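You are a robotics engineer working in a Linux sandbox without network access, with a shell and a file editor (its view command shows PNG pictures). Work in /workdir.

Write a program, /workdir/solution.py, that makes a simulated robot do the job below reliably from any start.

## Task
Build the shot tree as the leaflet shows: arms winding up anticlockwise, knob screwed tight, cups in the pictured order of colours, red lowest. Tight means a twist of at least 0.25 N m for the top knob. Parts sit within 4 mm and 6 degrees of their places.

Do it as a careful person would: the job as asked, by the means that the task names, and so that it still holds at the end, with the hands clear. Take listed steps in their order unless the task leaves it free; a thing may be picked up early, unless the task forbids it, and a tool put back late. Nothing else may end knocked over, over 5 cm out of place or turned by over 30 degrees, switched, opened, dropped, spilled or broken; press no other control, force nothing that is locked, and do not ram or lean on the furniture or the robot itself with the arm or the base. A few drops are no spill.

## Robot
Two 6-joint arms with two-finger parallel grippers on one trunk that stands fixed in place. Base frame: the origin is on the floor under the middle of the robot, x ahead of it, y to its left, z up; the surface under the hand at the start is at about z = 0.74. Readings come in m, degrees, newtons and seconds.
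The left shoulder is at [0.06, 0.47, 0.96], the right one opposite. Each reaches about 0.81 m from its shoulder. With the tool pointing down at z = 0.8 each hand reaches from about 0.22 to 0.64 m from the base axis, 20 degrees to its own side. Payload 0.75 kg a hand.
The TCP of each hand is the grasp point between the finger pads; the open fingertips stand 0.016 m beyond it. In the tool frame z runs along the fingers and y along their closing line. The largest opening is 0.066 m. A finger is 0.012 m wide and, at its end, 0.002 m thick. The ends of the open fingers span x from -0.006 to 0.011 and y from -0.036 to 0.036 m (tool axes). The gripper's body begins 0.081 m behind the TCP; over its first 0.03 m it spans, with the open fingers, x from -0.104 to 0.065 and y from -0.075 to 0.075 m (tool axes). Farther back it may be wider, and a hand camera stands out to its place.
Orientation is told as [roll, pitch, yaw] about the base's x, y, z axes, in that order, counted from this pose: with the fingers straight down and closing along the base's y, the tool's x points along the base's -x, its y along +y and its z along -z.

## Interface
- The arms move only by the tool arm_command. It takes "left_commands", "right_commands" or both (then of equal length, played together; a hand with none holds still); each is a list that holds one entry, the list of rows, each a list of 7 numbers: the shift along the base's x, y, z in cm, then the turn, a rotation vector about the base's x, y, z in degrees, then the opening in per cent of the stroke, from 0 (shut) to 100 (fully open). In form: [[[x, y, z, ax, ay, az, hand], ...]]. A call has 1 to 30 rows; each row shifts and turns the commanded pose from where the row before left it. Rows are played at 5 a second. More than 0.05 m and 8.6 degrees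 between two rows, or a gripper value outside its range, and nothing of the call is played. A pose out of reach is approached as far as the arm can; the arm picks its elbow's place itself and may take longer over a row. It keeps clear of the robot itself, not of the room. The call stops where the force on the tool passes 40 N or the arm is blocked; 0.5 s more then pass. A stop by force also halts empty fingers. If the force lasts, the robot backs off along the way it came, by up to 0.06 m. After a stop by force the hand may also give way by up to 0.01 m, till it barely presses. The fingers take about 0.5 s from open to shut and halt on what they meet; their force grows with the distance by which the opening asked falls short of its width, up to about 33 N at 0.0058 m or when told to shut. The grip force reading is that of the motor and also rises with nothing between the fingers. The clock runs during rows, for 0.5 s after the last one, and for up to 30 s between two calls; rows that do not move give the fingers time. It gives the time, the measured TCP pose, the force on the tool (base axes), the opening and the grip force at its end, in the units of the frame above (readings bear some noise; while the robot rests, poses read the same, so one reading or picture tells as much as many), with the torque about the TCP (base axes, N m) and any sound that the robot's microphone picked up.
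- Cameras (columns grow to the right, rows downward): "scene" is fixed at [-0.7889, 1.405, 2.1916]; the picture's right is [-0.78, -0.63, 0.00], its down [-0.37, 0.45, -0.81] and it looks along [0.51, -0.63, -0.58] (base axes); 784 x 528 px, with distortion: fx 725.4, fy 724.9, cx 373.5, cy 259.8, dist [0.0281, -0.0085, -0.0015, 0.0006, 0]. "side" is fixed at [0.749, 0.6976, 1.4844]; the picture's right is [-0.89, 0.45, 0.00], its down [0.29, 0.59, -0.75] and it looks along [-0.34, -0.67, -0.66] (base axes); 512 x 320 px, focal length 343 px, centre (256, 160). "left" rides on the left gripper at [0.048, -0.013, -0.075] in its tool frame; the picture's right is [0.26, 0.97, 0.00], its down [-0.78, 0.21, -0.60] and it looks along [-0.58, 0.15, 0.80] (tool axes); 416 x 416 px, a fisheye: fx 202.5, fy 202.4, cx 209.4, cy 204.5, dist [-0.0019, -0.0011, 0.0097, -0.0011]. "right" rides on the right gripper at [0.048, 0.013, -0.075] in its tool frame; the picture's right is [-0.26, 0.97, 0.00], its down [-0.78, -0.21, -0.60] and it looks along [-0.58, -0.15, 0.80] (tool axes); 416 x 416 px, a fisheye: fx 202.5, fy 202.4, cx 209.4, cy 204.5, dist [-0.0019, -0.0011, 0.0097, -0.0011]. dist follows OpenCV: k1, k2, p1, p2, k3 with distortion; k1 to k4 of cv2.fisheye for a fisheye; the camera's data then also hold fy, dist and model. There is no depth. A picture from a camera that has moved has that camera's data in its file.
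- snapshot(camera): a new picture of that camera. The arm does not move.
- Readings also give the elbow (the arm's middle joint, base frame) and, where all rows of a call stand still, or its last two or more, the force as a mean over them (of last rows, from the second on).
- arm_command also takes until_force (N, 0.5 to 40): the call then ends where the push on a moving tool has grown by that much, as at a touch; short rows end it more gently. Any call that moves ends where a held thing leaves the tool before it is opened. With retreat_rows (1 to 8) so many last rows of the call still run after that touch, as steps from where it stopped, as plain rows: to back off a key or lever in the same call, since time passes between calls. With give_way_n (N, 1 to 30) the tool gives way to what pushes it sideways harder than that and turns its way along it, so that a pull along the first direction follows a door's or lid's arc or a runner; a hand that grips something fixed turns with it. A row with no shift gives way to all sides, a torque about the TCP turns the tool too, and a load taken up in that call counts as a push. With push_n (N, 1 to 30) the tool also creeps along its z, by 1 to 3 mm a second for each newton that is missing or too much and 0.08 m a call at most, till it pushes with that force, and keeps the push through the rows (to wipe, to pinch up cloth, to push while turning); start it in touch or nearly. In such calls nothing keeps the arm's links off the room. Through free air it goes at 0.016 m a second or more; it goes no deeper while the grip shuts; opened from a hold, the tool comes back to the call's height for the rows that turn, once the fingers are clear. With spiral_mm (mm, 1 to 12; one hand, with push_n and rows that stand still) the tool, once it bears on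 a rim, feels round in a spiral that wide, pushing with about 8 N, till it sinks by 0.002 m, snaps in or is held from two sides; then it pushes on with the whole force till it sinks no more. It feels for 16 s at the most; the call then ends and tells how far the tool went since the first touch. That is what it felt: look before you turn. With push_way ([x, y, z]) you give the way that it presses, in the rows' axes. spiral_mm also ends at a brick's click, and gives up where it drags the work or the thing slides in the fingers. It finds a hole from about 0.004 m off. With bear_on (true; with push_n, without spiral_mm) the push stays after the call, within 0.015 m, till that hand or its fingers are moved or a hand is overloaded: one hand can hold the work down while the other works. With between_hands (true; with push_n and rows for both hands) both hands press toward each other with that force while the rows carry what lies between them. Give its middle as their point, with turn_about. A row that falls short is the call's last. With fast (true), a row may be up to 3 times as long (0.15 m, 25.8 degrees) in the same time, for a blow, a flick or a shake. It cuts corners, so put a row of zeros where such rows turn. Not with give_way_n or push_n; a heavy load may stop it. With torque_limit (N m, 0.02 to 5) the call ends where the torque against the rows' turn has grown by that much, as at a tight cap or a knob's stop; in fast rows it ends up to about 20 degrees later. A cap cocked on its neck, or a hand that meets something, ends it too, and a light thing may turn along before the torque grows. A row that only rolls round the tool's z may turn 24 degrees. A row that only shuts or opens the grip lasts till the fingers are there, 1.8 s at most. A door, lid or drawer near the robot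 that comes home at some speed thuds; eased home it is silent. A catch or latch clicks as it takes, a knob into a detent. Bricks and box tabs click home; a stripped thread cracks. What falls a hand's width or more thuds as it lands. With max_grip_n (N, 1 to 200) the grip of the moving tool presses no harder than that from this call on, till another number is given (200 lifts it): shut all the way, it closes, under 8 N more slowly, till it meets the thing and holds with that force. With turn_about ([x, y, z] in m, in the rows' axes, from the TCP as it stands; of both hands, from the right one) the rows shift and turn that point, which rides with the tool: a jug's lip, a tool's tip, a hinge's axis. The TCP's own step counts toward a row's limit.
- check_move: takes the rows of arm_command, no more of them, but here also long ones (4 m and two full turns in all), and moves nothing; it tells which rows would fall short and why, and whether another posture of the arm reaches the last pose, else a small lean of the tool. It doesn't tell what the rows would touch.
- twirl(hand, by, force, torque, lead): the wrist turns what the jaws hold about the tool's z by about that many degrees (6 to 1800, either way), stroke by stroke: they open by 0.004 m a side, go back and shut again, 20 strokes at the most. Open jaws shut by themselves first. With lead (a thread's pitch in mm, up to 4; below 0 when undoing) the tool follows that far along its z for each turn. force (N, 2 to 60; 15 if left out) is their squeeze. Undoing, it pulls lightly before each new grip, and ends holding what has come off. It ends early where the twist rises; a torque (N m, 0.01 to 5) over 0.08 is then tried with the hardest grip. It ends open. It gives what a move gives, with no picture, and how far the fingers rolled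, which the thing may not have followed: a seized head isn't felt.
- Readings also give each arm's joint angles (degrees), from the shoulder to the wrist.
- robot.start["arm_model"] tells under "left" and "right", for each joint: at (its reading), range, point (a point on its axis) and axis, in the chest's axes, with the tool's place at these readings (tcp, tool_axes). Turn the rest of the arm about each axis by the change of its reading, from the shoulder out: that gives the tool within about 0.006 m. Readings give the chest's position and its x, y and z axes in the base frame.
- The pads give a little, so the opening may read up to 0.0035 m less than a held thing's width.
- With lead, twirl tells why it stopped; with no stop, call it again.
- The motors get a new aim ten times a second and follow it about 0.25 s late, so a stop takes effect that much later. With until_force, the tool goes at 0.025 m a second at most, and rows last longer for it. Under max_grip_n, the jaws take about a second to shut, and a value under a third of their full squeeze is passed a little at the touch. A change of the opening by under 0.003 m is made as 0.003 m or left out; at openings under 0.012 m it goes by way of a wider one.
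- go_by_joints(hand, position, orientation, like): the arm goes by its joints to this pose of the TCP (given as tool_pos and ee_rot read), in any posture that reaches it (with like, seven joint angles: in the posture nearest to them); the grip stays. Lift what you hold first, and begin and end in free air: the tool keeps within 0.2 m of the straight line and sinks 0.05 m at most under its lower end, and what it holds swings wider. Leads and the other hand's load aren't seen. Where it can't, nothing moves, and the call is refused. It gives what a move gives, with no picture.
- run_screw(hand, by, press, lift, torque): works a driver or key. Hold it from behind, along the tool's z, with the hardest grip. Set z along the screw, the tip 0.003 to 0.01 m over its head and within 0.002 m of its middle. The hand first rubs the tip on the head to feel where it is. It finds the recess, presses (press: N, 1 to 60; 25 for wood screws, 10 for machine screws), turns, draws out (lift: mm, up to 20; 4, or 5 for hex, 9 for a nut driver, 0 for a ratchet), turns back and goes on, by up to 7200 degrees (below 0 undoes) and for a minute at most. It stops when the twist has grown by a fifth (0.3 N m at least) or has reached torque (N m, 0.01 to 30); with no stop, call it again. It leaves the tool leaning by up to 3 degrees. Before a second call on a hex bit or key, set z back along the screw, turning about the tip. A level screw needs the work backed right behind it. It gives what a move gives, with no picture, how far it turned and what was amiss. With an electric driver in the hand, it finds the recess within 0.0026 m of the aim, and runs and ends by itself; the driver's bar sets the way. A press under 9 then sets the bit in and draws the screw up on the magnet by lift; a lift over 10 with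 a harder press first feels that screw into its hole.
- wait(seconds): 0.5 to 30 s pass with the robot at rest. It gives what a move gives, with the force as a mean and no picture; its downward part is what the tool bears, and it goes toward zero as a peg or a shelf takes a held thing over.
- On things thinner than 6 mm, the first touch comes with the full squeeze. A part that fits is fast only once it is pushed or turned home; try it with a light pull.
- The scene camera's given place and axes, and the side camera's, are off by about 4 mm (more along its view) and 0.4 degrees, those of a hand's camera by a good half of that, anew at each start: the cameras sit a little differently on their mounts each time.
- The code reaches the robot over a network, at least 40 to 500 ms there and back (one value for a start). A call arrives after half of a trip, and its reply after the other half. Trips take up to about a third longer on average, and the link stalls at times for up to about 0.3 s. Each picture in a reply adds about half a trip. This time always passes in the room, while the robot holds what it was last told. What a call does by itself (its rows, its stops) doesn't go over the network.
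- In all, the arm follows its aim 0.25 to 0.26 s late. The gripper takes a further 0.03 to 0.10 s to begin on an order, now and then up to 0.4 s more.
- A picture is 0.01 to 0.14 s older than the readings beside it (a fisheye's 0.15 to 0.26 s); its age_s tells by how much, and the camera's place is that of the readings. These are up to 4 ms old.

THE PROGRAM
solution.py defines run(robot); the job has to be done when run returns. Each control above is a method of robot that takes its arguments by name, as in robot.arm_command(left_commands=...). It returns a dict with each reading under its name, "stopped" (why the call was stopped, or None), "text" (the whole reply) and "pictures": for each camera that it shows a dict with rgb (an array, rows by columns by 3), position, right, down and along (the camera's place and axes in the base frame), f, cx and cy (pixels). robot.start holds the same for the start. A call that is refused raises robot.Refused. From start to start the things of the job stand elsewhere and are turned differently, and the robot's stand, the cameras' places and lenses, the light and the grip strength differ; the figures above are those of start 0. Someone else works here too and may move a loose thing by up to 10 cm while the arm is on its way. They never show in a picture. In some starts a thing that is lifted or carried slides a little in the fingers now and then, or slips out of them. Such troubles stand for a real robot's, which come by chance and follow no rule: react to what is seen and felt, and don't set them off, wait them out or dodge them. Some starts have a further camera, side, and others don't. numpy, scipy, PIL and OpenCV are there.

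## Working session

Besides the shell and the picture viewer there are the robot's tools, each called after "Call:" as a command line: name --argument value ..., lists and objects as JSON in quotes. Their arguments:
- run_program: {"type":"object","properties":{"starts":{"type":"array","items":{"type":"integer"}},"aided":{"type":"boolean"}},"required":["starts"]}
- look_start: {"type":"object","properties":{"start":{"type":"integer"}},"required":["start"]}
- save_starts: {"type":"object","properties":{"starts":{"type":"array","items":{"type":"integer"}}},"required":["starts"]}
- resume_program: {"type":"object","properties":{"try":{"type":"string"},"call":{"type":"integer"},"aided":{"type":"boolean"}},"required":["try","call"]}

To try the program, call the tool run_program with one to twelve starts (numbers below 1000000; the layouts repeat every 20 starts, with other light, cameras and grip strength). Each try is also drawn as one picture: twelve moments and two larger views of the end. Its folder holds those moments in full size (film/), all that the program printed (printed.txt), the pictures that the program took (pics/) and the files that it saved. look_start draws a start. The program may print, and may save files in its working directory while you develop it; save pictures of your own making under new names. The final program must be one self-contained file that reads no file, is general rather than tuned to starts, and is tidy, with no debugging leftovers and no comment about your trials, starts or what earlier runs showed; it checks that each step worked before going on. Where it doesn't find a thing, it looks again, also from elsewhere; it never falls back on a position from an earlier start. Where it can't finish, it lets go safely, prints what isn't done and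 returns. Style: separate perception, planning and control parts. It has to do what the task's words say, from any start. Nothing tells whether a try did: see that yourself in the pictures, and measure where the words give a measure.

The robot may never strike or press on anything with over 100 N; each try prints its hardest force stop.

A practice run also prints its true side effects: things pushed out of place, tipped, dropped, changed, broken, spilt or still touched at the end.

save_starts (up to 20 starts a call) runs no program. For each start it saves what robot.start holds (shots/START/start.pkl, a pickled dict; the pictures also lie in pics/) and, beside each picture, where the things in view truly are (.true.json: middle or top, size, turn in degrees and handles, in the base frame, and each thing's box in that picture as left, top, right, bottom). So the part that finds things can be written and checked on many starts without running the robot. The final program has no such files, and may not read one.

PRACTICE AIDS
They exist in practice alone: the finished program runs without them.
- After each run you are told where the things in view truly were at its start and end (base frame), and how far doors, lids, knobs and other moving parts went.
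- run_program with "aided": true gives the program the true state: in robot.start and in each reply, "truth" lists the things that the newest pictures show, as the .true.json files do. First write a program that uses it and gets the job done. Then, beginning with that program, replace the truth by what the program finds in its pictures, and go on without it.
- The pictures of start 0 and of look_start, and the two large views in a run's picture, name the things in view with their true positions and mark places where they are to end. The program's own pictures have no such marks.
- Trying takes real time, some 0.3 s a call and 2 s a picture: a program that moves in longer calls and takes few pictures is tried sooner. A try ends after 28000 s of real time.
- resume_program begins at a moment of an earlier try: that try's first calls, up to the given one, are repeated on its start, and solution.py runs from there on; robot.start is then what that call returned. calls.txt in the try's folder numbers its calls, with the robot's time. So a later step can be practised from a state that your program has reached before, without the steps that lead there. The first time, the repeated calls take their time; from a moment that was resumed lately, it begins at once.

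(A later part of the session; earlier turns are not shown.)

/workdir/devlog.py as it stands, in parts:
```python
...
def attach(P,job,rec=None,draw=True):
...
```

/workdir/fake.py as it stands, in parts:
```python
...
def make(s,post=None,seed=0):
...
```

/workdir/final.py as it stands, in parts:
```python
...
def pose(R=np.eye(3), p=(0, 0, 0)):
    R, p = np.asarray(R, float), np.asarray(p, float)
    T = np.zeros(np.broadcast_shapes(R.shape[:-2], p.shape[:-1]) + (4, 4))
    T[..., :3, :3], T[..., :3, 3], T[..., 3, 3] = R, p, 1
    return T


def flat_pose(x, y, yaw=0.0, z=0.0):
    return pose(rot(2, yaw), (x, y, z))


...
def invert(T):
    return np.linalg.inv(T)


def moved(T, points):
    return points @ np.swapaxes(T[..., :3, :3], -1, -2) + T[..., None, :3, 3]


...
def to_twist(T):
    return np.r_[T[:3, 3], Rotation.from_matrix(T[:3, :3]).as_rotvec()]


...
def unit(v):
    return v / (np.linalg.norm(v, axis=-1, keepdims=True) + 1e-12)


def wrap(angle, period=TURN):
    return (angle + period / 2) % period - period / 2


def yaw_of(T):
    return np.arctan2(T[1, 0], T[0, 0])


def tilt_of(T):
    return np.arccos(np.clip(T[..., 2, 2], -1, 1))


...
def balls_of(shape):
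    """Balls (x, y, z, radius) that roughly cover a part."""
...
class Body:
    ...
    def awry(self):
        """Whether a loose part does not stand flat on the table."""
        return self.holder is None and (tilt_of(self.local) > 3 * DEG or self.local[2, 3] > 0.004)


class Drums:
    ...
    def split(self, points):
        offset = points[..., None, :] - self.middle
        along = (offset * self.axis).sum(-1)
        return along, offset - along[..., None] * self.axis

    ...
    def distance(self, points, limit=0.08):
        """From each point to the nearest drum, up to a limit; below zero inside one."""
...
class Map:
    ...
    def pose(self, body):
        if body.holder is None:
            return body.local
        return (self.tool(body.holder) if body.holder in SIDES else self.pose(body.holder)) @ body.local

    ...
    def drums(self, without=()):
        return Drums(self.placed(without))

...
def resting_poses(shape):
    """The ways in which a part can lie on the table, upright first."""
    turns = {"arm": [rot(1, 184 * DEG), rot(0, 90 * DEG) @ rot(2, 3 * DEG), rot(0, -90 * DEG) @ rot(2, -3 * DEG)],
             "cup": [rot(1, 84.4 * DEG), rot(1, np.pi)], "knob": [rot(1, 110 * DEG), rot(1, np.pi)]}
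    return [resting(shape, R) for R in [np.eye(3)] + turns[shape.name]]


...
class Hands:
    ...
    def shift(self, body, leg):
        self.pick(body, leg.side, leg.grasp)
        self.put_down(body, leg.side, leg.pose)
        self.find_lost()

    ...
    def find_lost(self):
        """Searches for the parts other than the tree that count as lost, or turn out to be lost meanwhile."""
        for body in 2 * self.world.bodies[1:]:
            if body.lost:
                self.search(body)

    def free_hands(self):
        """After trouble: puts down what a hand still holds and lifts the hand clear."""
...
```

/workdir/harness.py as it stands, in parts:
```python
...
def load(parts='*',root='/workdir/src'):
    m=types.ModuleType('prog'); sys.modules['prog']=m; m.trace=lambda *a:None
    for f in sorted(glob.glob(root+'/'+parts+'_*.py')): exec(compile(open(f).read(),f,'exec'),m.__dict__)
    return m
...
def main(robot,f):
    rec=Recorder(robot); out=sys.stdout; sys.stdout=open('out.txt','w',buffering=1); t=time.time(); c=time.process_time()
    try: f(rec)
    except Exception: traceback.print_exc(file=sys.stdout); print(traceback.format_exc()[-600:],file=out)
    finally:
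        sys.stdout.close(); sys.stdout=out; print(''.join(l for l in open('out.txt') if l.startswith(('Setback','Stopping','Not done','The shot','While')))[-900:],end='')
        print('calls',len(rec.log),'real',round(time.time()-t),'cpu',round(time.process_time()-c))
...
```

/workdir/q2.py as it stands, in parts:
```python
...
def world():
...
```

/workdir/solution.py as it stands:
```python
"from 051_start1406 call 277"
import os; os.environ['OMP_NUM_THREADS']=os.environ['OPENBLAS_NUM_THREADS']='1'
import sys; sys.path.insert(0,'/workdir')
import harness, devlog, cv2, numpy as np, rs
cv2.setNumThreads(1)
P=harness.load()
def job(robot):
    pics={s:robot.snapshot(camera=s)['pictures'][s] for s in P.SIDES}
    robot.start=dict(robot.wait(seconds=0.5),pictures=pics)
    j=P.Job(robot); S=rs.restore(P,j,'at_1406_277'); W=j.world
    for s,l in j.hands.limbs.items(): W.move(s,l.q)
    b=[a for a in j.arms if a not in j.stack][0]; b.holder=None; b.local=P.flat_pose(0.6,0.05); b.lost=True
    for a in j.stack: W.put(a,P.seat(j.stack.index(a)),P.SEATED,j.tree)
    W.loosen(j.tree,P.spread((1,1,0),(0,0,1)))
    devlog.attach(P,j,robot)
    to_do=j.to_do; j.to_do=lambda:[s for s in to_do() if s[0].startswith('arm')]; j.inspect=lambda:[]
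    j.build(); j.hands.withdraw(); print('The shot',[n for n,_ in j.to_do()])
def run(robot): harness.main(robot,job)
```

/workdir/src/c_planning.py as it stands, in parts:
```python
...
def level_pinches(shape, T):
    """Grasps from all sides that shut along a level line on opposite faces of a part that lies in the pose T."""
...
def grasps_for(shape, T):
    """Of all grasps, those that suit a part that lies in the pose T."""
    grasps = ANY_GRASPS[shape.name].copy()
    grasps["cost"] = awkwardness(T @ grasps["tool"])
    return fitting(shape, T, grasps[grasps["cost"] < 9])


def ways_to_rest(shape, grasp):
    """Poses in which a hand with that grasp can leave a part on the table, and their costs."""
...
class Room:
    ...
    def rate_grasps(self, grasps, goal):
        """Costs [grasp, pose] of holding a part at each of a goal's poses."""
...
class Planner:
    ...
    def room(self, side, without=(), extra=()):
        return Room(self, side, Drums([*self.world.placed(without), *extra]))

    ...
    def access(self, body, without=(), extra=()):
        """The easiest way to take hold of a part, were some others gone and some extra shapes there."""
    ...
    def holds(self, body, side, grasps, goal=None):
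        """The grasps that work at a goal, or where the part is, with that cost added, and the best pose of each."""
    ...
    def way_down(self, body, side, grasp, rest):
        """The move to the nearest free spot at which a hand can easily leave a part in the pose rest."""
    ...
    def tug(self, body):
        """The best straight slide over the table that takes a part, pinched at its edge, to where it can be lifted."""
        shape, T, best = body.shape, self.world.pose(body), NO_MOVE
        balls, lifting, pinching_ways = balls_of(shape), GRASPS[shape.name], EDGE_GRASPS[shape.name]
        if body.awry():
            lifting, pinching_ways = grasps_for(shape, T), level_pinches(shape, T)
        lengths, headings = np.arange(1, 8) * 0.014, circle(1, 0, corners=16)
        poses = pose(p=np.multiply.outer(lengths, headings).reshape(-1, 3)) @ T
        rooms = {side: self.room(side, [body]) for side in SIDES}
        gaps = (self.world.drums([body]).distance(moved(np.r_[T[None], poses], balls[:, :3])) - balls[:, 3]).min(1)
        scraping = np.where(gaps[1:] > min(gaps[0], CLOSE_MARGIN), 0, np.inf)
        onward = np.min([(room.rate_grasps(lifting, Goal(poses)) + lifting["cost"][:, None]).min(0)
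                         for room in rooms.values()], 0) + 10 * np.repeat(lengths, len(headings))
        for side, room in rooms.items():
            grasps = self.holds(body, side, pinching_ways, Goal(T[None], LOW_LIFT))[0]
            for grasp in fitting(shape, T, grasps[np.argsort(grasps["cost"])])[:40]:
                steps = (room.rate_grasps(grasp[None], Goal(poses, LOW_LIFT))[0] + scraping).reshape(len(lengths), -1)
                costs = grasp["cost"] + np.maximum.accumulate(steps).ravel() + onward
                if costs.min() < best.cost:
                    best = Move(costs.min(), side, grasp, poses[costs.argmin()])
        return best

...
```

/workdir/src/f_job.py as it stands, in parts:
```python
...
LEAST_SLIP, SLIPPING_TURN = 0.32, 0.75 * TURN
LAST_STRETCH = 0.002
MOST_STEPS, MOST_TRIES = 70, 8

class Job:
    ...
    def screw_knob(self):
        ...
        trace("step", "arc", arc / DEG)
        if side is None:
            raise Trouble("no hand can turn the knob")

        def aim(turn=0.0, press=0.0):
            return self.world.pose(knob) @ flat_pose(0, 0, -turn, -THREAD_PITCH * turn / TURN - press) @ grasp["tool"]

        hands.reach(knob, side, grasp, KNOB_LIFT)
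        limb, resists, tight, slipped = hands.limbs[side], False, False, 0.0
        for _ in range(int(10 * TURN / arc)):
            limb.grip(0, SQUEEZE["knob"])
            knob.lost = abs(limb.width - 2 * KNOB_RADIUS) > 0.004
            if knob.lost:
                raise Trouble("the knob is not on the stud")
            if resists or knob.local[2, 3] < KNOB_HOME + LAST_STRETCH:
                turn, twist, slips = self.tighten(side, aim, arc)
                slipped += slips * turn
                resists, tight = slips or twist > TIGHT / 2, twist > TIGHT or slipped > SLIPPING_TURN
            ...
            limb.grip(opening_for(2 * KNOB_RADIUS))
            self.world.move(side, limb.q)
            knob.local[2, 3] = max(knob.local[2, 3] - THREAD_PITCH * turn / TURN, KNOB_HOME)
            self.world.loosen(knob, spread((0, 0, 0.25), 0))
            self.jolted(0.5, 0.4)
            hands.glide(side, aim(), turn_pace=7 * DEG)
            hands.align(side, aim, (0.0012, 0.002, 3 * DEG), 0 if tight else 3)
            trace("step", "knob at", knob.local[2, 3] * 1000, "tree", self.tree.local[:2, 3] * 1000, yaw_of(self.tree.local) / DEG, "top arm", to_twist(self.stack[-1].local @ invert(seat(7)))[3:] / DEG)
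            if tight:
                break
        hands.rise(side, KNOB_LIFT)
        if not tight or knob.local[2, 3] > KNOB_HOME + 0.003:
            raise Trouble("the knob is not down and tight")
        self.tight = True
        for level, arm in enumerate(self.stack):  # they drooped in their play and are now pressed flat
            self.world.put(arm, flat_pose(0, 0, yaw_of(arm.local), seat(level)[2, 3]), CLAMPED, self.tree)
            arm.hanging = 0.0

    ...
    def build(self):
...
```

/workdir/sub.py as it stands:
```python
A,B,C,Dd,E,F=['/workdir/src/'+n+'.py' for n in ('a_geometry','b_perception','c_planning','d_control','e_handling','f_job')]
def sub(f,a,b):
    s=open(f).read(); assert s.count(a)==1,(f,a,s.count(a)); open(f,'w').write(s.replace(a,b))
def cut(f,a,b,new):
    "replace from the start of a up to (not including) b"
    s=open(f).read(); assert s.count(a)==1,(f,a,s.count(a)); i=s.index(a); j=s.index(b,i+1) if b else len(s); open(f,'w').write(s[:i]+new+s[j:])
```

```bash
cd /workdir && cp final.py solution.py; grep -v "^   travel\|^   align" runs/053_start1406/out.txt | cut -c1-190 | head -70; ls dev_*.py; cat dev_tugs.py
```

```text
c3 search arm
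   look c5 tre:0.54/0.94/5 n 12 LOST arm
   look c8 tre:0.22/1.00/0 n 5 LOST arm
   again c8 arm | 1.25 q 0.99 c(656 49 20) tilt 90 up(0.0 1.0) yaw 41 | 1.25 q 0.99 c(656 49 20) tilt 90 up(0.0 1.0) yaw 41 | 1.04 q 0.81 c(656 52 23) tilt 90 up(-0.1 -1.0) yaw 39
   look c10 tre:0.23/0.90/0 n 2
   again c10 arm | 1.22 q 0.96 c(656 50 20) tilt 90 up(0.0 1.0) yaw 41 | 1.22 q 0.96 c(656 50 20) tilt 90 up(0.0 1.0) yaw 41 | 1.22 q 0.96 c(656 50 20) tilt 90 up(0.0 1.0) yaw 41
c10 tug? 13.7706
c10 reach arm left tilt 135 top az -81 dish cost 5.7
   look c13  n 1
   path c14 l at [684.41  88.    39.58] err [ 0.91 -1.51  2.81] [-0.35 -0.45 -0.29] F [-6.3  2.6  0.5] T [-0.02 -0.1  -0.03] w 60.0
   look c15  n 1
   path c16 l at [683.82  89.68  37.34] err [ 0.58 -0.14  0.89] [-0.53 -0.67  0.51] F [ 7.7 -5.6  2.5] T [-0.06  0.16 -0.01] w 60.2
   look c17  n 1
c18 tug 0.0457 [613.99  23.52] [576.37 114.22]
   path c19 l at [644.14 180.21  38.34] err [-1.1  -0.64 -1.07] [ 0.14 -0.23 -0.16] F [ 3.  -0.9  0.2] T [-0.03  0.01  0.01] w 44.9
   path c21 l at [640.24 181.33  55.83] err [-2.98  1.17 -6.83] [ 0.32  0.37 -0.28] F [ 2.9 -0.2  0.1] T [ 0.01  0.11 -0.11] w 61.9
   look c22 arm:0.55/0.93/17 n 1
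c22 clear away arm True inf None
c22 tug? 2.6376
c22 reach arm left tilt 121 below az -101 cost 2.0
   look c25 tre:0.20/0.96/1 arm:1.00/0.98/26 n 2
   path c26 l at [580.09 107.29  28.81] err [-0.12 -0.31 -1.97] [-0.13 -0.03  0.06] F [-1.6  0.4  1.1] T [ 0.01 -0.13  0.04] w 59.0
   look c27 arm:0.82/0.89/15 n 2
c28 tug 0.041 [575.02 112.98] [534.61 151.89]
   path c29 l at [538.06 148.42  33.6 ] err [-2.33  1.43 -5.03] [ 0.24  0.02 -0.19] F [0.3 0.2 0. ] T [ 0.03 -0.06 -0.01] w 40.8
   path c31 l at [535.81 150.15  52.23] err [-1.98  0.94 -6.06] [ 0.23  0.61 -0.02] F [ 2.  -0.7 -0.4] T [ 0.01  0.12 -0.05] w 57.8
   look c32 tre:0.17/0.71/4 n 4
c32 clear away arm True 8.8879 52.0
c32 reach arm left tilt 90 top az -90 dish cost 0.1
   look c34  n 2
   path c35 l at [570.31 187.98  33.42] err [0.55 0.62 0.43] [-0.03 -0.06  0.19] F [ 0.7 -0.4 -0.2] T [-0.01  0.06  0.02] w 25.3
   look c36  n 2
   grip 0.0071 0.008
   path c38 l at [568.56 188.92  81.17] err [-1.82  1.01 -6.93] [ 0.29  0.54 -0.09] F [ 8.1 -3.8 -1.5] T [0.08 0.09 0.02] w 7.1
c38 put down arm left [0.46 0.21 0.02]
   look c39 arm*:0.54/0.98/0 n 2
   look c41 tre:0.16/1.00/0 arm*:0.54/1.00/0 n 6
   path c42 l at [499.21 181.38  35.93] err [0.51 0.34 1.82] [-0.16  0.04 -0.02] F [ 4.5 -1.6 -1.5] T [-0.03  0.05  0.02] w 7.1
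   look c43 tre:0.18/0.91/0 arm*:0.54/0.99/0 n 5
   path c44 l at [498.59 181.09  31.93] err [-0.11  0.05  2.82] [-0.17 -0.02  0.18] F [ 3.3  0.4 -0.7] T [-0.01  0.09  0.  ] w 7.1
   path c46 l at [499.56 180.95  86.09] err [ 0.88 -0.24 -0.55] [ 0.14  0.24 -0.04] F [ 5.7 -3.1 -1.3] T [ 0.    0.11 -0.04] w 24.1
   look c47  n 3 LOST arm
c47 search arm
   look c49  n 5 LOST arm
   look c51 tre:0.28/1.00/1 n 13 LOST arm
   again c51 arm | 1.17 q 0.99 c(487 170 6) tilt 1 up(0.0 0.0) yaw -43 | 1.17 q 0.99 c(486 170 7) tilt 0 up(0.0 0.0) yaw -43 | 1.05 q 0.79 c(548 110 18) tilt 174 up(0.0 -0.1) yaw 139
c51 ===== arm 8 on the post
c51 reach arm left tilt 34 top az -135 cost 1.4
   look c53  n 4
   path c54 l at [461.01 205.07  21.86] err [ 0.8  -0.29  3.14] [-0.06 -0.23 -0.14] F [-4.4  3.   0.5] T [-0.03 -0.1   0.01] w 52.9
   look c55  n 4
   path c56 l at [459.47 205.93  17.27] err [-0.9   0.3  -1.44] [0.25 0.05 0.28] F [-2.9  2.6  0.2] T [-0.03 -0.12  0.05] w 52.9
   look c57  n 4
   grip 0.0354 0.036
   path c59 l at [458.45 206.44  69.8 ] err [-0.91  0.46 -2.79] [0.19 0.28 0.04] F [ 1.5 -0.8 -1.2] T [ 0.11  0.03 -0.01] w 35.4
c59 thread 7
   look c60 arm*:0.37/1.00/2 n 4
   look c63 tre:0.26/1.00/0 arm*:0.37/0.97/2 n 13
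   path c64 l at [454.18  -9.32 221.  ] err [-1.37 -0.91 -1.14] [ 0.25 -0.06  0.23] F [-1.6  3.9 -3.4] T [-0.11 -0.06 -0.03] w 35.4
   look c65 tre:0.26/0.88/0 arm*:0.35/0.86/0 n 13
   path c66 l at [455.34  -7.9  220.76] err [-0.23  0.45 -1.42] [-0.07  0.22 -0.21] F [ 2.9 -6.1  0.9] T [0.05 0.08 0.03] w 35.4
   look c67 tre:0.28/0.93/0 arm*:0.35/0.88/1 n 13
   path c68 l at [455.27  -8.07 208.6 ] err [-0.32  0.23  1.46] [-0.04 -0.27  0.05] F [ 0.   0.7 -4.9] T [-0.12 -0.13 -0.12] w 35.4
   look c69 tre:0.18/1.00/0 arm*:0.24/1.00/0 n 12
c69 threaded? 0 [ -0.08  -0.17 190.04  -0.22   0.27   0.07]
   path c70 l at [455.7   -8.43 199.88] err [ 0.01 -0.3   3.23] [-0.21 -0.26 -0.08] F [-0.6  2.9 -4. ] T [-0.1  -0.08 -0.07] w 35.4
   look c71 tre:0.19/1.00/0 arm*:0.24/0.98/0 n 12
c71 seat 0.0007 0.0032 0.3456
   path c73 l at [456.35  -7.58 264.4 ] err [0.78 0.18 8.58] [-0.29 -0.41  0.19] F [ 3.4 -3.5  2.1] T [0.13 0.1  0.07] w 52.4
c73 released at 0.1812 0.0007
dev_cups.py
dev_drop.py
dev_far.py
dev_fault.py
dev_main.py
dev_tug.py
dev_tug2.py
dev_tugs.py
dev_wedge.py
import os; os.environ['OMP_NUM_THREADS']=os.environ['OPENBLAS_NUM_THREADS']='1'
import sys; sys.path.insert(0,'/workdir')
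import harness, devlog, cv2, numpy as np
cv2.setNumThreads(1)
P=harness.load(); D=P.DEG
def inject(job,robot):
    "practice only: tugs with the shallowest pinches"
    rng=np.random.default_rng(int(abs(robot.start['left_tool_pos'][0]*1e4+robot.start['right_tool_pos'][1]*1e7)))
    H=job.hands; W=job.world; Pl=job.planner; queue=['ring','dish','knob','ring','dish','ring','dish','knob','ring','dish','cup']; ALL=dict(P.EDGE_GRASPS); done=[]
    def step():
        k=queue.pop(0); name='arm' if k in('ring','dish') else k; G=ALL[name]; n=len(G)
        if name=='arm': G=G[:n//2] if k=='ring' else G[n//2:]
        G=G[3*len(G)//4:]; G=G[P.tilt_of(G['tool'])<131*D]; P.EDGE_GRASPS[name]=G[rng.random(len(G))<0.25]
        far=lambda b:-min(np.hypot(*(b.centre()[:2]-P.SHOULDER[s][:2])) for s in P.SIDES)
        for b in sorted((b for b in W.loose() if b.shape.name==name and (b not in done[-6:] or name=='knob')),key=far):
            m=Pl.tug(b)
            if m.side:
                way=(m.pose-b.local)[:3,3]; T=P.pose(p=P.unit(way)*0.05)@b.local; balls=P.balls_of(b.shape)
                if (W.drums([b]).distance(P.moved(T,balls[:,:3]))-balls[:,3]).min()>0.004 and np.isfinite(Pl.room(m.side,[b]).rate_grasps(m.grasp[None],P.Goal(T[None],P.LOW_LIFT))[0,0]): m=m._replace(pose=T)
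                done.append(b); print('TUG',k,b.name,'%.3f'%-far(b)); H.tug(b,m); print('TUGGED off',P.to_twist(P.invert(m.pose)@b.local)/np.r_[[1e-3]*3,[D]*3]); break
    job.to_do=lambda:[('tug',step)]*len(queue); job.inspect=lambda:[]
def job(robot):
    def start(kind,*a):
        if kind=='job': devlog.attach(P,a[0],robot); inject(a[0],robot)
    P.trace=start
    P.run(robot)
def run(robot): harness.main(robot,job)
```

```bash
cd /workdir && python3 - <<'E'
from sub import *
sub(C,'''lifting["cost"][:, None]).min(0)
''','''lifting["cost"][:, None]).min(0, initial=np.inf)
''')
E
grep -n "def screw_knob" -A62 src/f_job.py | grep -n "trace" ; awk '/===== knob tight/,/===== red/' runs/052_start1404/out.txt | grep -v "^   look\|^   align\|travel" | tail -32 | cut -c1-170
```

```text
5:302-        trace("step", "arc", arc / DEG)
27:324-                trace("step", "stroke", limb.stopped, limb.twist(), limb.width)
35:332-            trace("step", "knob at", knob.local[2, 3] * 1000, "tree", self.tree.local[:2, 3] * 1000, yaw_of(self.tree.local) / DEG, "top arm", to_twist(self.stack[-1].local @ invert(seat(7)))[3:] / DEG)
58:355-        trace("step", "twists", np.array(twists[1:]), turn / DEG, np.ptp(widths) * 1000)
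   path c515 r at [417.94 -66.27 222.26] err [-0.8   0.71  1.68] [-0.14 -0.32  0.64] F [1.6 2.8 5.8] T [-0.31 -0.01 -0.06] w 35.7
   path c516 r at [417.3  -66.5  222.22] err [-1.45  0.56  1.66] [-0.49 -0.22  1.62] F [-1.8 -2.   0.8] T [-0.02 -0.11  0.31] w 35.1
   path c517 r at [417.72 -66.3  222.22] err [-1.03  0.8   1.69] [-0.55 -0.29  2.02] F [1.5 2.3 2.6] T [-0.37 -0.02  0.31] w 35.6
   path c518 r at [417.37 -66.41 222.16] err [-1.38  0.71  1.63] [-0.22 -0.23  1.77] F [0.4 2.3 0.2] T [-0.19 -0.01  0.19] w 35.8
   path c519 r at [417.84 -66.01 222.29] err [-0.91  1.17  1.79] [-0.45 -0.42  1.09] F [2.  3.7 2.5] T [-0.2   0.08  0.12] w 36.3
   path c520 r at [417.12 -65.88 222.32] err [-1.61  1.39  1.85] [-0.03 -0.11  0.7 ] F [ 0.1  1.  -0.8] T [-0.2   0.07  0.03] w 35.8
   path c521 r at [418.36 -65.9  222.35] err [-0.35  1.44  1.91] [-0.54 -0.17  1.56] F [-0.7 -1.   0. ] T [-0.09 -0.04  0.24] w 35.1
   path c522 r at [417.95 -65.62 222.16] err [-0.73  1.76  1.74] [-0.3  -0.16  1.45] F [0.5 1.7 1.8] T [-0.24  0.05  0.24] w 35.8
c522 twists [ 0.41  0.28  0.3   0.16 -0.02  0.56  0.36  0.28  0.23  0.02  0.33  0.41  0.24  0.17  0.08  0.26  0.3 ] 103.9124 1.2
   path c524 r at [417.38 -66.63 224.71] err [-0.94  0.06  0.28] [0.06 0.09 0.08] F [-1.2 -2.2 -1.2] T [-0.01  0.06  0.02] w 52.8
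c525 knob at 202.4806 tree [418.87 -66.61] 88.7971 top arm [ 0.96  0.13 -1.89]
   path c527 r at [419.19 -64.86 224.56] err [0.83 1.86 3.9 ] [ 0.11 -0.97  1.31] F [1.5 0.4 8.1] T [-0.19  0.16  0.36] w 35.1
   path c528 r at [419.13 -65.13 224.57] err [0.73 1.61 3.93] [ 0.14 -0.81  1.48] F [2.  1.8 0.9] T [-0.19 -0.19  0.17] w 35.7
   path c529 r at [419.3  -65.11 224.56] err [0.85 1.67 3.94] [ 0.   -0.7   1.08] F [3.4 2.3 1. ] T [-0.15 -0.02  0.16] w 36.1
   path c530 r at [419.89 -65.14 223.85] err [1.38 1.68 3.26] [ 0.27 -0.72  0.34] F [ 0.  -0.4  1.6] T [ 0.05 -0.04  0.11] w 35.8
   path c531 r at [419.65 -65.37 223.5 ] err [1.09 1.51 2.94] [-0.05 -0.53  0.83] F [-0.8  0.1  0.4] T [-0.02 -0.01  0.17] w 35.1
   path c532 r at [419.09 -66.18 223.48] err [0.49 0.75 2.95] [-0.31 -0.45  1.36] F [0.4 0.2 0.4] T [-0.04  0.06  0.32] w 35.7
   path c533 r at [418.11 -66.69 223.36] err [-0.52  0.29  2.85] [-0.23 -0.35  0.97] F [ 1.9  0.5 -0.2] T [-0.21  0.    0.23] w 36.1
   path c534 r at [418.73 -66.29 223.31] err [0.08 0.74 2.81] [-0.27 -0.37  0.92] F [1.6 2.1 4.5] T [-0.31  0.04  0.1 ] w 36.1
   path c535 r at [418.8  -66.3  223.19] err [0.13 0.8  2.72] [-0.06 -0.36  0.18] F [-2.  -2.1 -1. ] T [-0.14 -0.21 -0.02] w 35.6
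   path c536 r at [419.5  -66.2  223.32] err [0.83 0.98 2.88] [-0.33 -0.6   1.59] F [4.3 3.9 6.1] T [-0.41  0.08  0.17] w 35.4
   path c537 r at [417.47 -66.03 223.21] err [-1.21  1.2   2.8 ] [-0.37 -0.41  1.56] F [1.1 0.7 2.9] T [-0.38  0.    0.23] w 35.8
   path c538 r at [418.12 -66.27 223.22] err [-0.55  1.01  2.83] [-0.17 -0.19  1.46] F [0.6 2.4 3.1] T [-0.34  0.1   0.16] w 36.3
   path c539 r at [416.64 -65.89 223.32] err [-2.02  1.45  2.95] [-0.02 -0.2   0.88] F [-1.5 -1.1  0.1] T [-0.11  0.01  0.11] w 36.0
   path c540 r at [417.38 -65.9  223.13] err [-1.26  1.51  2.79] [-0.04 -0.4   0.8 ] F [-2.6 -3.   0.2] T [-0.12 -0.11  0.19] w 35.3
   path c541 r at [417.17 -65.36 223.01] err [-1.44  2.12  2.7 ] [-0.36  0.02  1.73] F [0.5 1.  2.9] T [-0.08 -0.03  0.32] w 35.6
c541 twists [0.33 0.26 0.19 0.11 0.18 0.32 0.28 0.17 0.05 0.28 0.33 0.25 0.14 0.22 0.34] 103.4083 1.2
   path c543 r at [418.54 -66.39 226.92] err [0.28 0.39 2.59] [ 0.53 -0.03  0.12] F [3.1 2.2 0.5] T [-0.07  0.1   0.  ] w 52.6
c544 knob at 202.4588 tree [419.08 -66.5 ] 88.6263 top arm [ 0.91  0.16 -1.85]
   path c545 r at [418.89 -66.62 252.82] err [ 0.67 -0.06 -1.  ] [-0.2   0.09 -0.18] F [2.4 1.8 0.6] T [ 0.06 -0.01 -0.03] w 52.6
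   path c546 r at [418.33 -66.82 291.2 ] err [-0.56 -0.2  -1.62] [-0.02 -0.02  0.05] F [-0.3 -0.5 -0.8] T [0.02 0.01 0.01] w 52.6
c546 ===== red cup in its dish
```

```bash
cd /workdir && cat > n3.py <<'E'
import glob,re,numpy as np
rows=[]
for f in sorted(glob.glob('runs/0[3-5]*/out.txt')):
    t=open(f).read()
    m=re.findall(r'knob at ([\d.]+) tree \[\s*(-?[\d.]+)\s+(-?[\d.]+)\s*\] (-?[\d.]+)',t)
    if len(m)<5: continue
    a=np.array(m,float); d=(a[-1,3]-a[0,3]+180)%360-180
    n=len(re.findall('twists',t))
    rows.append((f.split('/')[1],d,np.hypot(*(a[-1,1:3]-a[0,1:3])),n))
print(len(rows)); print(np.sort([round(-r[1]) for r in rows]))
for r in rows:
    if abs(r[1])>3 or r[2]>5: print(r[0],'%.1f deg %.1f mm %d strokes'%r[1:])
E
python3 n3.py
```

```text
46
[ 0  1  1  1  1  1  1  1  1  1  1  1  1  1  1  1  1  1  1  1  1  1  1  1
  1  1  1  2  2  2  2  2  2  2  2  2  2  2  2  2  2  2  2  5  9 20]
030_start300 -4.5 deg 2.3 mm 19 strokes
030_start309 -19.5 deg 11.0 mm 23 strokes
030_start311 -8.6 deg 8.8 mm 6 strokes
```

```bash
cd /workdir && grep -n "=====" runs/052_start1404/out.txt | sed -n 9,12p; python3 - <<'E'
import re
for s in ('051_start1404','050_start1411','050_start1418'):
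    L=[l.split() for l in open(f'/workdir/runs/{s}/calls.txt')]
    # runs of arm_commands without snapshot
    runs=[];n=0
    for i,l in enumerate(L):
        if l[3]=='arm_command': n+=1
        else:
            if n>=5: runs.append((int(l[0]),n))
            n=0
    print(s,runs)
E
grep "twists" runs/052_start1404/out.txt | cut -c1-150; grep -h "twists\|knob at" runs/030_start309/out.txt | tail -24 | cut -c1-140
```

```text
355:c280 ===== knob on the stud
383:c301 ===== knob tight
652:c546 ===== red cup in its dish
673:c563 ===== orange cup in its dish
051_start1404 [(432, 16), (451, 16), (468, 16), (490, 21), (504, 13), (521, 12), (535, 9), (557, 19)]
050_start1411 [(231, 5), (487, 16), (506, 16), (529, 22), (551, 21), (567, 13), (586, 14)]
050_start1418 [(239, 5), (289, 5), (488, 16), (514, 23), (538, 23), (555, 16)]
c367 twists [ 0.03  0.04  0.01  0.02  0.05  0.02  0.01  0.02  0.03  0.06  0.1   0.04 -0.01] 104.0 0.7
c441 twists [-0.04  0.04  0.03 -0.02  0.08  0.09  0.1   0.17  0.14  0.09  0.11  0.06  0.04] 104.0 0.2
c458 twists [-0.04  0.01 -0.01 -0.    0.04  0.1   0.1   0.11  0.11  0.07  0.07  0.05 -0.04] 104.0 0.2
c475 twists [-0.01  0.01  0.02  0.15  0.08  0.09  0.06  0.16  0.11  0.17  0.2   0.19  0.29] 103.9966 0.2
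c497 twists [-0.05  0.21  0.3   0.33  0.34  0.27  0.24  0.14  0.2   0.41  0.32  0.29  0.13  0.15  0.31  0.33] 102.7091 1.2
c522 twists [ 0.41  0.28  0.3   0.16 -0.02  0.56  0.36  0.28  0.23  0.02  0.33  0.41  0.24  0.17  0.08  0.26  0.3 ] 103.9124 1.2
c541 twists [0.33 0.26 0.19 0.11 0.18 0.32 0.28 0.17 0.05 0.28 0.33 0.25 0.14 0.22 0.34] 103.4083 1.2
c863 knob at 202.7923 tree [422.21 -72.14] 80.2996 top arm [0.15 0.17 1.56]
c868 twists [-0.    0.24  0.33  0.29] 27.8392 5.437
c873 knob at 202.7853 tree [423.97 -76.94] 76.1522 top arm [0.17 0.19 1.58]
c888 twists [0.01 0.38 0.34 0.23 0.23 0.06 0.29 0.23 0.24 0.1  0.4  0.38 0.26 0.16] 87.7766 5.9142
c897 knob at 202.7 tree [423.88 -76.85] 75.5807 top arm [ 0.18 -0.01  1.91]
c908 knob at 202.6821 tree [424.13 -77.54] 74.9832 top arm [0.15 0.04 2.49]
c918 twists [0.01 0.39 0.21 0.17 0.08 0.24 0.35 0.33 0.23] 59.1556 6.0351
c921 knob at 202.5167 tree [424.04 -77.45] 74.6495 top arm [0.25 0.04 2.63]
c932 twists [0.03 0.36 0.35 0.23 0.19 0.12 0.45 0.35 0.36 0.16] 58.5248 5.9151
c935 knob at 202.4455 tree [423.88 -77.27] 74.2995 top arm [ 0.26 -0.11  2.72]
c945 twists [-0.02  0.34  0.34  0.18  0.21  0.2   0.29  0.4   0.36] 57.7093 5.4629
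c948 knob at 202.3125 tree [424.06 -77.72] 73.8526 top arm [ 0.18 -0.07  2.95]
c959 twists [0.06 0.37 0.36 0.23 0.17 0.06 0.33 0.41 0.31 0.2 ] 60.1552 6.0109
c962 knob at 202.1638 tree [423.92 -77.55] 73.42 top arm [ 0.33 -0.14  3.19]
c973 twists [0.04 0.42 0.36 0.22 0.21 0.04 0.31 0.34 0.32 0.25] 60.7386 5.8504
c976 knob at 202.1109 tree [424.19 -77.91] 72.9127 top arm [ 0.32 -0.15  3.2 ]
c991 twists [0.07 0.21 0.3  0.27 0.15 0.24 0.39 0.35 0.32 0.17 0.17 0.31 0.31 0.32] 89.4929 5.0678
c998 knob at 202.1 tree [424.28 -77.9 ] 71.8994 top arm [ 0.31 -0.13  4.14]
c1016 twists [0.11 0.31 0.31 0.2  0.21 0.09 0.42 0.33 0.29 0.26 0.09 0.39 0.33 0.35 0.18 0.09 0.26] 106.3216 1.1219
c1021 knob at 202.004 tree [424.25 -77.73] 71.0057 top arm [ 0.27 -0.15  4.78]
c1036 twists [0.07 0.2  0.35 0.21 0.09 0.13 0.22 0.23 0.16 0.21 0.28 0.23 0.07 0.04] 103.6261 1.8169
c1039 knob at 201.8435 tree [424.22 -77.66] 70.5369 top arm [ 0.25 -0.1   5.16]
c1055 twists [-0.    0.17  0.2   0.21  0.16  0.33  0.3   0.2   0.17  0.1   0.41  0.38  0.24  0.25  0.09] 101.824 0.3105
c1058 knob at 201.7431 tree [424.25 -77.6 ] 69.893 top arm [ 0.24 -0.01  5.77]
```

```bash
cd /workdir && python3 - <<'E'
from sub import *
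sub(F,'''LAST_STRETCH = 0.002
''','''MOST_BASE_TURN = 17 * DEG  # a base that walks along with the knob takes no more twist, and is not to turn further
LAST_STRETCH = 0.002
''')
sub(F,'''        limb, resists, tight, slipped = hands.limbs[side], False, False, 0.0
''','''        limb, facing = hands.limbs[side], yaw_of(self.tree.local)
        resists, tight, slipped = False, False, 0.0
''')
sub(F,'''            if tight:
                break
''','''            tight = tight or slipped > 0 and abs(wrap(yaw_of(self.tree.local) - facing)) > MOST_BASE_TURN
            if tight:
                break
''')
sub(C,'''        balls, lifting, pinching_ways = balls_of(shape), GRASPS[shape.name], EDGE_GRASPS[shape.name]
        if body.awry():
            lifting, pinching_ways = grasps_for(shape, T), level_pinches(shape, T)
''','''        balls, lifting, sliding = balls_of(shape), GRASPS[shape.name], EDGE_GRASPS[shape.name]
        if body.awry():
            lifting, sliding = grasps_for(shape, T), level_pinches(shape, T)
''')
sub(C,'self.holds(body, side, pinching_ways,','self.holds(body, side, sliding,')
E
sed -n '/def screw_knob/,/def tighten/p' src/f_job.py | grep -v "trace(" | sed -n 10,42p
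cat > dev_tugs2.py <<'E'
import os; os.environ['OMP_NUM_THREADS']=os.environ['OPENBLAS_NUM_THREADS']='1'
import sys; sys.path.insert(0,'/workdir')
import harness, devlog, cv2, numpy as np
cv2.setNumThreads(1)
P=harness.load(); D=P.DEG
def inject(job,robot):
    "practice only: lays an arm on its side and slides it with assorted pinches"
    rng=np.random.default_rng(int(abs(robot.start['left_tool_pos'][0]*1e4+robot.start['right_tool_pos'][1]*1e7)))
    H=job.hands; W=job.world; Pl=job.planner; queue=list(range(7)); state={}
    all_pinches=P.level_pinches
    def some(shape,T):
        G=all_pinches(shape,T); G=G[P.tilt_of(T@G['tool'])<141*D]; G['cost']=rng.uniform(0,12,len(G)); return G
    def lay(b):
        best=None
        for side in P.SIDES:
            for g in Pl.holds(b,side,P.grasps_for(b.shape,b.local))[0]:
                for rest,c in zip(*P.ways_to_rest(b.shape,g)):
                    t=P.tilt_of(rest)/D
                    if t>72 and (best is None or g['cost']+c<best[0]): best=(g['cost']+c,side,g,rest)
        _,side,g,rest=best; H.shift(b,Pl.way_down(b,side,g,rest))
    def step():
        queue.pop(0); H.free_hands(); H.find_lost()
        b=next((a for a in job.arms if a.awry()),None)
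        if b is None:
            b=min(job.arms,key=lambda a:Pl.access(a).cost+rng.uniform(0,1)); lay(b); print('LAID',P.tilt_of(b.local)/D)
        if b.awry():
            P.level_pinches=some; m=Pl.tug(b); P.level_pinches=all_pinches
            if m.side:
                way=(m.pose-b.local)[:3,3]; T=P.pose(p=P.unit(way)*0.05)@b.local; balls=P.balls_of(b.shape)
                if (W.drums([b]).distance(P.moved(T,balls[:,:3]))-balls[:,3]).min()>0.004 and np.isfinite(Pl.room(m.side,[b]).rate_grasps(m.grasp[None],P.Goal(T[None],P.LOW_LIFT))[0,0]): m=m._replace(pose=T)
                print('TUG tilt %d'%(P.tilt_of(b.local)/D),P.moved(m.grasp['tool'],P.PINCH[None])[0]*1000,m.grasp['width'],m.grasp['tool'][:3,1],'way %d'%(1000*np.linalg.norm((m.pose-b.local)[:3,3])))
                H.tug(b,m); print('TUGGED off',P.to_twist(P.invert(m.pose)@b.local)/np.r_[[1e-3]*3,[D]*3])
    job.to_do=lambda:[('tug',step)]*len(queue); job.inspect=lambda:[]; job.recover=lambda:None
def job(robot):
    def start(kind,*a):
        if kind=='job': devlog.attach(P,a[0],robot); inject(a[0],robot)
    P.trace=start
    P.run(robot)
def run(robot): harness.main(robot,job)
E
cat > n4.py <<'E'
import fake,dev_tugs2 as d,numpy as np
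P=fake.P; d.P=P
R,j=fake.make(3); d.inject(j,R); j.hands.find_lost=lambda:[setattr(b,'lost',False) for b in j.world.bodies]
j.build()
# other fallen parts
for b in (j.knob,j.cups[0]):
    for rest in P.resting_poses(b.shape)[1:]:
        b.local=P.flat_pose(0.66,0.05,0.7)@rest; print(b.name,len(P.level_pinches(b.shape,b.local)),j.planner.tug(b).cost)
    b.local=P.flat_pose(2,2)
E
timeout 250 python3 n4.py
```

```text
        hands.reach(knob, side, grasp, KNOB_LIFT)
        limb, facing = hands.limbs[side], yaw_of(self.tree.local)
        resists, tight, slipped = False, False, 0.0
        for _ in range(int(10 * TURN / arc)):
            limb.grip(0, SQUEEZE["knob"])
            knob.lost = abs(limb.width - 2 * KNOB_RADIUS) > 0.004
            if knob.lost:
                raise Trouble("the knob is not on the stud")
            if resists or knob.local[2, 3] < KNOB_HOME + LAST_STRETCH:
                turn, twist, slips = self.tighten(side, aim, arc)
                slipped += slips * turn
                resists, tight = slips or twist > TIGHT / 2, twist > TIGHT or slipped > SLIPPING_TURN
            else:
                path = np.array([aim(turn, 0.001) for turn in arc * eased(int(arc / (5 * DEG)))])
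                limb.follow(self.world.readings(side, path), touching=True, torque_limit=0.15)
                turn, resists = arc, bool(limb.stopped)
            limb.grip(opening_for(2 * KNOB_RADIUS))
            self.world.move(side, limb.q)
            knob.local[2, 3] = max(knob.local[2, 3] - THREAD_PITCH * turn / TURN, KNOB_HOME)
            self.world.loosen(knob, spread((0, 0, 0.25), 0))
            self.jolted(0.5, 0.4)
            hands.glide(side, aim(), turn_pace=7 * DEG)
            hands.align(side, aim, (0.0012, 0.002, 3 * DEG), 0 if tight else 3)
            tight = tight or slipped > 0 and abs(wrap(yaw_of(self.tree.local) - facing)) > MOST_BASE_TURN
            if tight:
                break
        hands.rise(side, KNOB_LIFT)
        if not tight or knob.local[2, 3] > KNOB_HOME + 0.003:
            raise Trouble("the knob is not down and tight")
        self.tight = True
        for level, arm in enumerate(self.stack):  # they drooped in their play and are now pressed flat
            self.world.put(arm, flat_pose(0, 0, yaw_of(arm.local), seat(level)[2, 3]), CLAMPED, self.tree)
LAID 75.00000056534256
TUG tilt 75 [103.31  -9.2    9.85] 0.041 [-0.84 -0.52 -0.13] way 49
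TUGGED off [ 0. -0.  0.  0.  0.  0.]
TUG tilt 75 [58. -0.  4.] 0.009000000000000001 [0.1  0.35 0.93] way 49
TUGGED off [0. 0. 0. 0. 0. 0.]
TUG tilt 75 [101.86  -6.69   9.07] 0.043000000000000003 [0.87 0.5  0.  ] way 49
TUGGED off [-0.  0.  0.  0.  0.  0.]
TUG tilt 75 [25.  0.  4.] 0.009000000000000001 [0.21 0.4  0.89] way 49
TUGGED off [0. 0. 0. 0. 0. 0.]
TUG tilt 75 [99.93 -3.35  8.04] 0.045 [ 0.88  0.47 -0.13] way 49
TUGGED off [-0.  0.  0.  0.  0.  0.]
TUG tilt 75 [47. -0.  4.] 0.009000000000000001 [-0.21 -0.4  -0.89] way 49
TUGGED off [0. 0. 0. 0. 0. 0.]
TUG tilt 75 [69.  0.  4.] 0.009000000000000001 [0.21 0.4  0.89] way 49
TUGGED off [-0.  0.  0.  0.  0.  0.]
knob 1892 inf
knob 4224 4.568747688128436
red cup 2772 inf
red cup 6380 4.251758176255045
```

```bash
cd /workdir && cp dev_tugs2.py solution.py && cp -r src old/src_054
```

```text
(no output)
```

Call:
run_program --starts '[1403,1414]'

```text
start 1403: the program ran to its end; ended at 382 s after 168 calls; force stops 0; side effects: none; picture: runs/054_start1403/film.png
truly, at the start (base frame, m): tree arm middle [0.531, 0.466, 0.75], turned -10.0 degrees; red shot cup middle [0.326, -0.337, 0.768], turned 44.0 degrees; tree arm middle [0.301, -0.169, 0.75], turned 100.0 degrees; orange shot cup middle [0.353, 0.327, 0.768], turned -166.0 degrees; tree arm middle [0.497, 0.187, 0.75], turned 180.0 degrees; yellow shot cup middle [0.64, -0.305, 0.768], turned 135.0 degrees; tree arm middle [0.392, -0.221, 0.75], turned -90.0 degrees; green shot cup middle [0.514, 0.273, 0.768], turned -33.0 degrees; tree arm middle [0.624, 0.049, 0.75], turned 98.0 degrees; teal shot cup middle [0.562, -0.33, 0.768], turned 158.0 degrees; tree arm middle [0.502, -0.203, 0.75], turned -79.0 degrees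; blue shot cup middle [0.715, 0.393, 0.768], turned 38.0 degrees; tree arm middle [0.68, 0.196, 0.75], turned 35.0 degrees; purple shot cup middle [0.459, -0.498, 0.768], turned -66.0 degrees; tree arm middle [0.607, -0.173, 0.75], turned 99.0 degrees; pink shot cup middle [0.311, 0.435, 0.768], turned -18.0 degrees
truly, at the end (base frame, m): tree arm middle [0.531, 0.466, 0.75], turned -10.0 degrees; red shot cup middle [0.326, -0.337, 0.768], turned 44.0 degrees; tree arm middle [0.301, -0.169, 0.75], turned 100.0 degrees; orange shot cup middle [0.353, 0.327, 0.768], turned -166.0 degrees; tree arm middle [0.497, 0.187, 0.75], turned 180.0 degrees; yellow shot cup middle [0.64, -0.305, 0.768], turned 135.0 degrees; tree arm middle [0.392, -0.221, 0.75], turned -90.0 degrees; green shot cup middle [0.514, 0.273, 0.768], turned -33.0 degrees; tree arm middle [0.624, 0.049, 0.75], turned 98.0 degrees; teal shot cup middle [0.562, -0.33, 0.768], turned 158.0 degrees; tree arm middle [0.536, -0.148, 0.761], turned 75.0 degrees; blue shot cup middle [0.715, 0.393, 0.768], turned 38.0 degrees; tree arm middle [0.56, 0.345, 0.75], turned -26.0 degrees; purple shot cup middle [0.459, -0.498, 0.768], turned -66.0 degrees; tree arm middle [0.607, -0.173, 0.75], turned 99.0 degrees; pink shot cup middle [0.311, 0.435, 0.768], turned -18.0 degrees
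The shot tree is built.
calls 169 real 303 cpu 37

start 1414: the program ran to its end; ended at 378 s after 161 calls; force stops 0; side effects: none; picture: runs/054_start1414/film.png
truly, at the start (base frame, m): tree arm middle [0.474, 0.28, 0.75], turned 90.0 degrees; red shot cup middle [0.306, -0.467, 0.768], turned 18.0 degrees; tree arm middle [0.285, -0.257, 0.75], turned -82.0 degrees; orange shot cup middle [0.559, 0.36, 0.768], turned 149.0 degrees; tree arm middle [0.335, 0.185, 0.75], turned 118.0 degrees; yellow shot cup middle [0.589, -0.357, 0.768], turned 52.0 degrees; tree arm middle [0.288, -0.093, 0.75], turned 126.0 degrees; green shot cup middle [0.337, 0.5, 0.768], turned -67.0 degrees; tree arm middle [0.611, 0.455, 0.75], turned -18.0 degrees; teal shot cup middle [0.384, -0.382, 0.768], turned -146.0 degrees; tree arm middle [0.535, -0.234, 0.75], turned 121.0 degrees; blue shot cup middle [0.457, 0.436, 0.768], turned 119.0 degrees; tree arm middle [0.637, 0.244, 0.75], turned -169.0 degrees; purple shot cup middle [0.414, -0.148, 0.768], turned 6.0 degrees; tree arm middle [0.632, 0.071, 0.75], turned -27.0 degrees; pink shot cup middle [0.311, 0.419, 0.768], turned -114.0 degrees
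truly, at the end (base frame, m): tree arm middle [0.474, 0.28, 0.75], turned 90.0 degrees; red shot cup middle [0.306, -0.467, 0.768], turned 18.0 degrees; tree arm middle [0.285, -0.257, 0.75], turned -82.0 degrees; orange shot cup middle [0.559, 0.36, 0.768], turned 149.0 degrees; tree arm middle [0.335, 0.185, 0.75], turned 118.0 degrees; yellow shot cup middle [0.589, -0.357, 0.768], turned 52.0 degrees; tree arm middle [0.288, -0.093, 0.75], turned 126.0 degrees; green shot cup middle [0.337, 0.5, 0.768], turned -67.0 degrees; tree arm middle [0.611, 0.455, 0.75], turned -18.0 degrees; teal shot cup middle [0.384, -0.382, 0.768], turned -146.0 degrees; tree arm middle [0.497, -0.161, 0.761], turned -97.0 degrees; blue shot cup middle [0.457, 0.436, 0.768], turned 119.0 degrees; tree arm middle [0.637, 0.244, 0.75], turned -169.0 degrees; purple shot cup middle [0.414, -0.148, 0.768], turned 6.0 degrees; tree arm middle [0.632, 0.071, 0.75], turned -27.0 degrees; pink shot cup middle [0.311, 0.419, 0.768], turned -114.0 degrees
Setback: the arm is not where it was
The shot tree is built.
calls 162 real 297 cpu 36
```

```bash
cd /workdir && python3 build.py | grep -v "undefined .* top"; cp final.py solution.py; cp final.py old/final_055.py; cp -r src old/src_055; grep -h "TUG\|LAID\|TROUBLE\| tug " runs/054_start14*/out.txt | cut -c1-150; (timeout 400 python3 fake.py "range(0,20,2)" > f_a.txt 2>&1 &); timeout 400 python3 fake.py "range(1,20,2)" > f_b.txt 2>&1; sleep 8; cat f_a.txt f_b.txt | cut -c1-60; grep -c "FAILED\|!!" f_a.txt f_b.txt
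```

```text
once only: []
lines 2352 long: []
LAID 0.010418110548126759
LAID 90.14720316991175
TUG tilt 90 [98.  0.  7.] 0.047 [ 0.96  0.06 -0.29] way 49
c96 tug 0.0473 [ 473.67 -290.54] [ 523.17 -290.  ]
TUGGED off [-0.19  0.53 -0.02 -0.02  0.24  0.41]
TUG tilt 90 [ 0.4  -7.99 10.48] 0.023 [ 0.48  0.03 -0.88] way 49
c106 tug 0.0208 [ 523.37 -289.68] [ 487.76 -254.8 ]
TUGGED off [  3.9   -0.47   1.51   1.84 -28.69  -0.25]
TUG tilt 89 [ 0.22 -3.99 10.51] 0.021 [0.13 0.01 0.99] way 49
c127 tug 0.0207 [ 488.79 -251.1 ] [ 469.16 -204.48]
TUGGED off [ 1.4   5.33 -0.11  0.05  0.12 -3.21]
TUG tilt 89 [69.  0.  4.] 0.009000000000000001 [0.13 0.02 0.99] way 49
c137 tug 0.0085 [ 468.65 -208.2 ] [ 519.25 -202.79]
TUGGED off [ 4.31 -3.92  4.   -0.39  4.02  4.34]
TUG tilt 89 [ 0.14 -4.   10.51] 0.021 [0.19 0.01 0.98] way 14
c150 tug 0.0207 [ 514.   -203.98] [ 529.27 -198.93]
TUGGED off [ 0.5  -0.24  4.01 -0.49  4.37 -0.83]
TUG tilt 90 [58.  0.  4.] 0.009000000000000001 [-0.24 -0.01 -0.97] way 14
c163 tug 0.0108 [ 525.26 -198.99] [ 539.3  -198.16]
TUGGED off [-1.26 -0.22  6.43 -3.72  6.14  0.04]
LAID 90.03944828740221
TUG tilt 90 [ 0.35  7.99 10.49] 0.025 [ 0.52 -0.02  0.85] way 49
c76 tug 0.026 [ 556.28 -210.67] [ 591.37 -174.89]
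TUGGED off [-5.39  0.25  1.34  0.56 16.73 -3.59]
TUG tilt 90 [97.86  8.    6.95] 0.045 [-0.97 -0.02  0.26] way 49
c88 tug 0.0456 [ 593.44 -170.02] [ 593.06 -119.59]
TUGGED off [ 0.87  0.18  5.82 -0.31  5.37  3.57]
TUG tilt 89 [36.  0.  4.] 0.009000000000000001 [-0.22  0.01  0.97] way 49
c98 tug 0.0074 [ 587.12 -118.43] [587.2  -68.94]
TUGGED off [ -7.66  -5.17 -10.99   2.61  -9.4   -1.35]
TUG tilt 92 [47.  0.  4.] 0.009000000000000001 [-0.06  0.05  1.  ] way 49
c104 TROUBLE the arm is not where it was
TUG tilt 89 [25. -0.  4.] 0.009000000000000001 [-0.12  0.01 -0.99] way 14
c122 tug 0.0074 [597.11 -73.39] [582.77 -72.69]
TUGGED off [-0.05  1.4   3.31 -4.37  6.78 -1.  ]
TUG tilt 85 [98. -0.  7.] 0.015 [ 0.26 -0.08  0.96] way 14
c133 tug 0.0124 [575.4  -65.14] [565.74 -71.35]
TUGGED off [ 5.22 -2.22 16.37  5.22 12.66  2.15]
TUG tilt 90 [98.  0.  7.] 0.015 [ 0.22 -0.01 -0.98] way 49
c155 tug 0.0099 [549.05 -72.93] [ 513.09 -107.42]
TUGGED off [-1.05 -0.41 -3.93 -0.49 -3.74 -0.13]
0 [ 0.47 -0.01] 90 calls 402 cpu 15 armL0.5 armR0.5 armL0.6 
2 [ 0.41 -0.01] 180 calls 398 cpu 16 armR3.4 > armR0.5 armR0
4 [ 0.41 -0.06] 90 calls 396 cpu 16 armR0.0 > armL0.5 armR0.
6 [ 0.47 -0.01] 90 calls 385 cpu 15 armL0.5 armR0.8 armL0.8 
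8 [ 0.47 -0.01] 90 calls 410 cpu 17 armL0.5 armR0.5 armR0.5 
10 [ 0.47 -0.01] 90 calls 406 cpu 17 armR2.6 > armL0.6 armL0
12 [ 0.47 -0.11] 135 calls 428 cpu 14 knoR0.0 > armR0.5 armR
14 [ 0.47 -0.01] 90 calls 387 cpu 15 armL0.6 armL0.5 armR0.5
16 [ 0.47 -0.11] 135 calls 422 cpu 16 armR0.3 > armR0.5 armR
18 [ 0.52 -0.11] 135 calls 425 cpu 15 armR0.5 armR0.5 armR0.
1 [ 0.47 -0.01] 90 calls 388 cpu 16 armL0.6 armR0.8 armL0.7 
3 [ 0.41 -0.01] 180 calls 388 cpu 15 armR0.5 armR0.5 armR0.5
5 [ 0.47 -0.06] 90 calls 407 cpu 17 armR0.5 armR0.5 armR0.5 
7 [ 0.47 -0.11] 135 calls 411 cpu 17 armR0.3 > armR0.5 armR0
9 [ 0.41 -0.06] 90 calls 419 cpu 16 purR0.0 > armR0.8 > armR
11 [ 0.52 -0.11] 135 calls 388 cpu 15 armR3.0 > armR0.5 armR
13 [ 0.47 -0.01] 90 calls 415 cpu 18 armR0.7 > armL0.6 armR0
15 [ 0.47 -0.01] 90 calls 405 cpu 18 armL0.5 armR0.5 armR0.5
17 [ 0.47 -0.06] 90 calls 390 cpu 13 armR0.5 armR0.7 armR0.9
19 [ 0.47 -0.06] 90 calls 391 cpu 13 armR0.5 armR0.5 armR0.5
f_a.txt:0
f_b.txt:0
```

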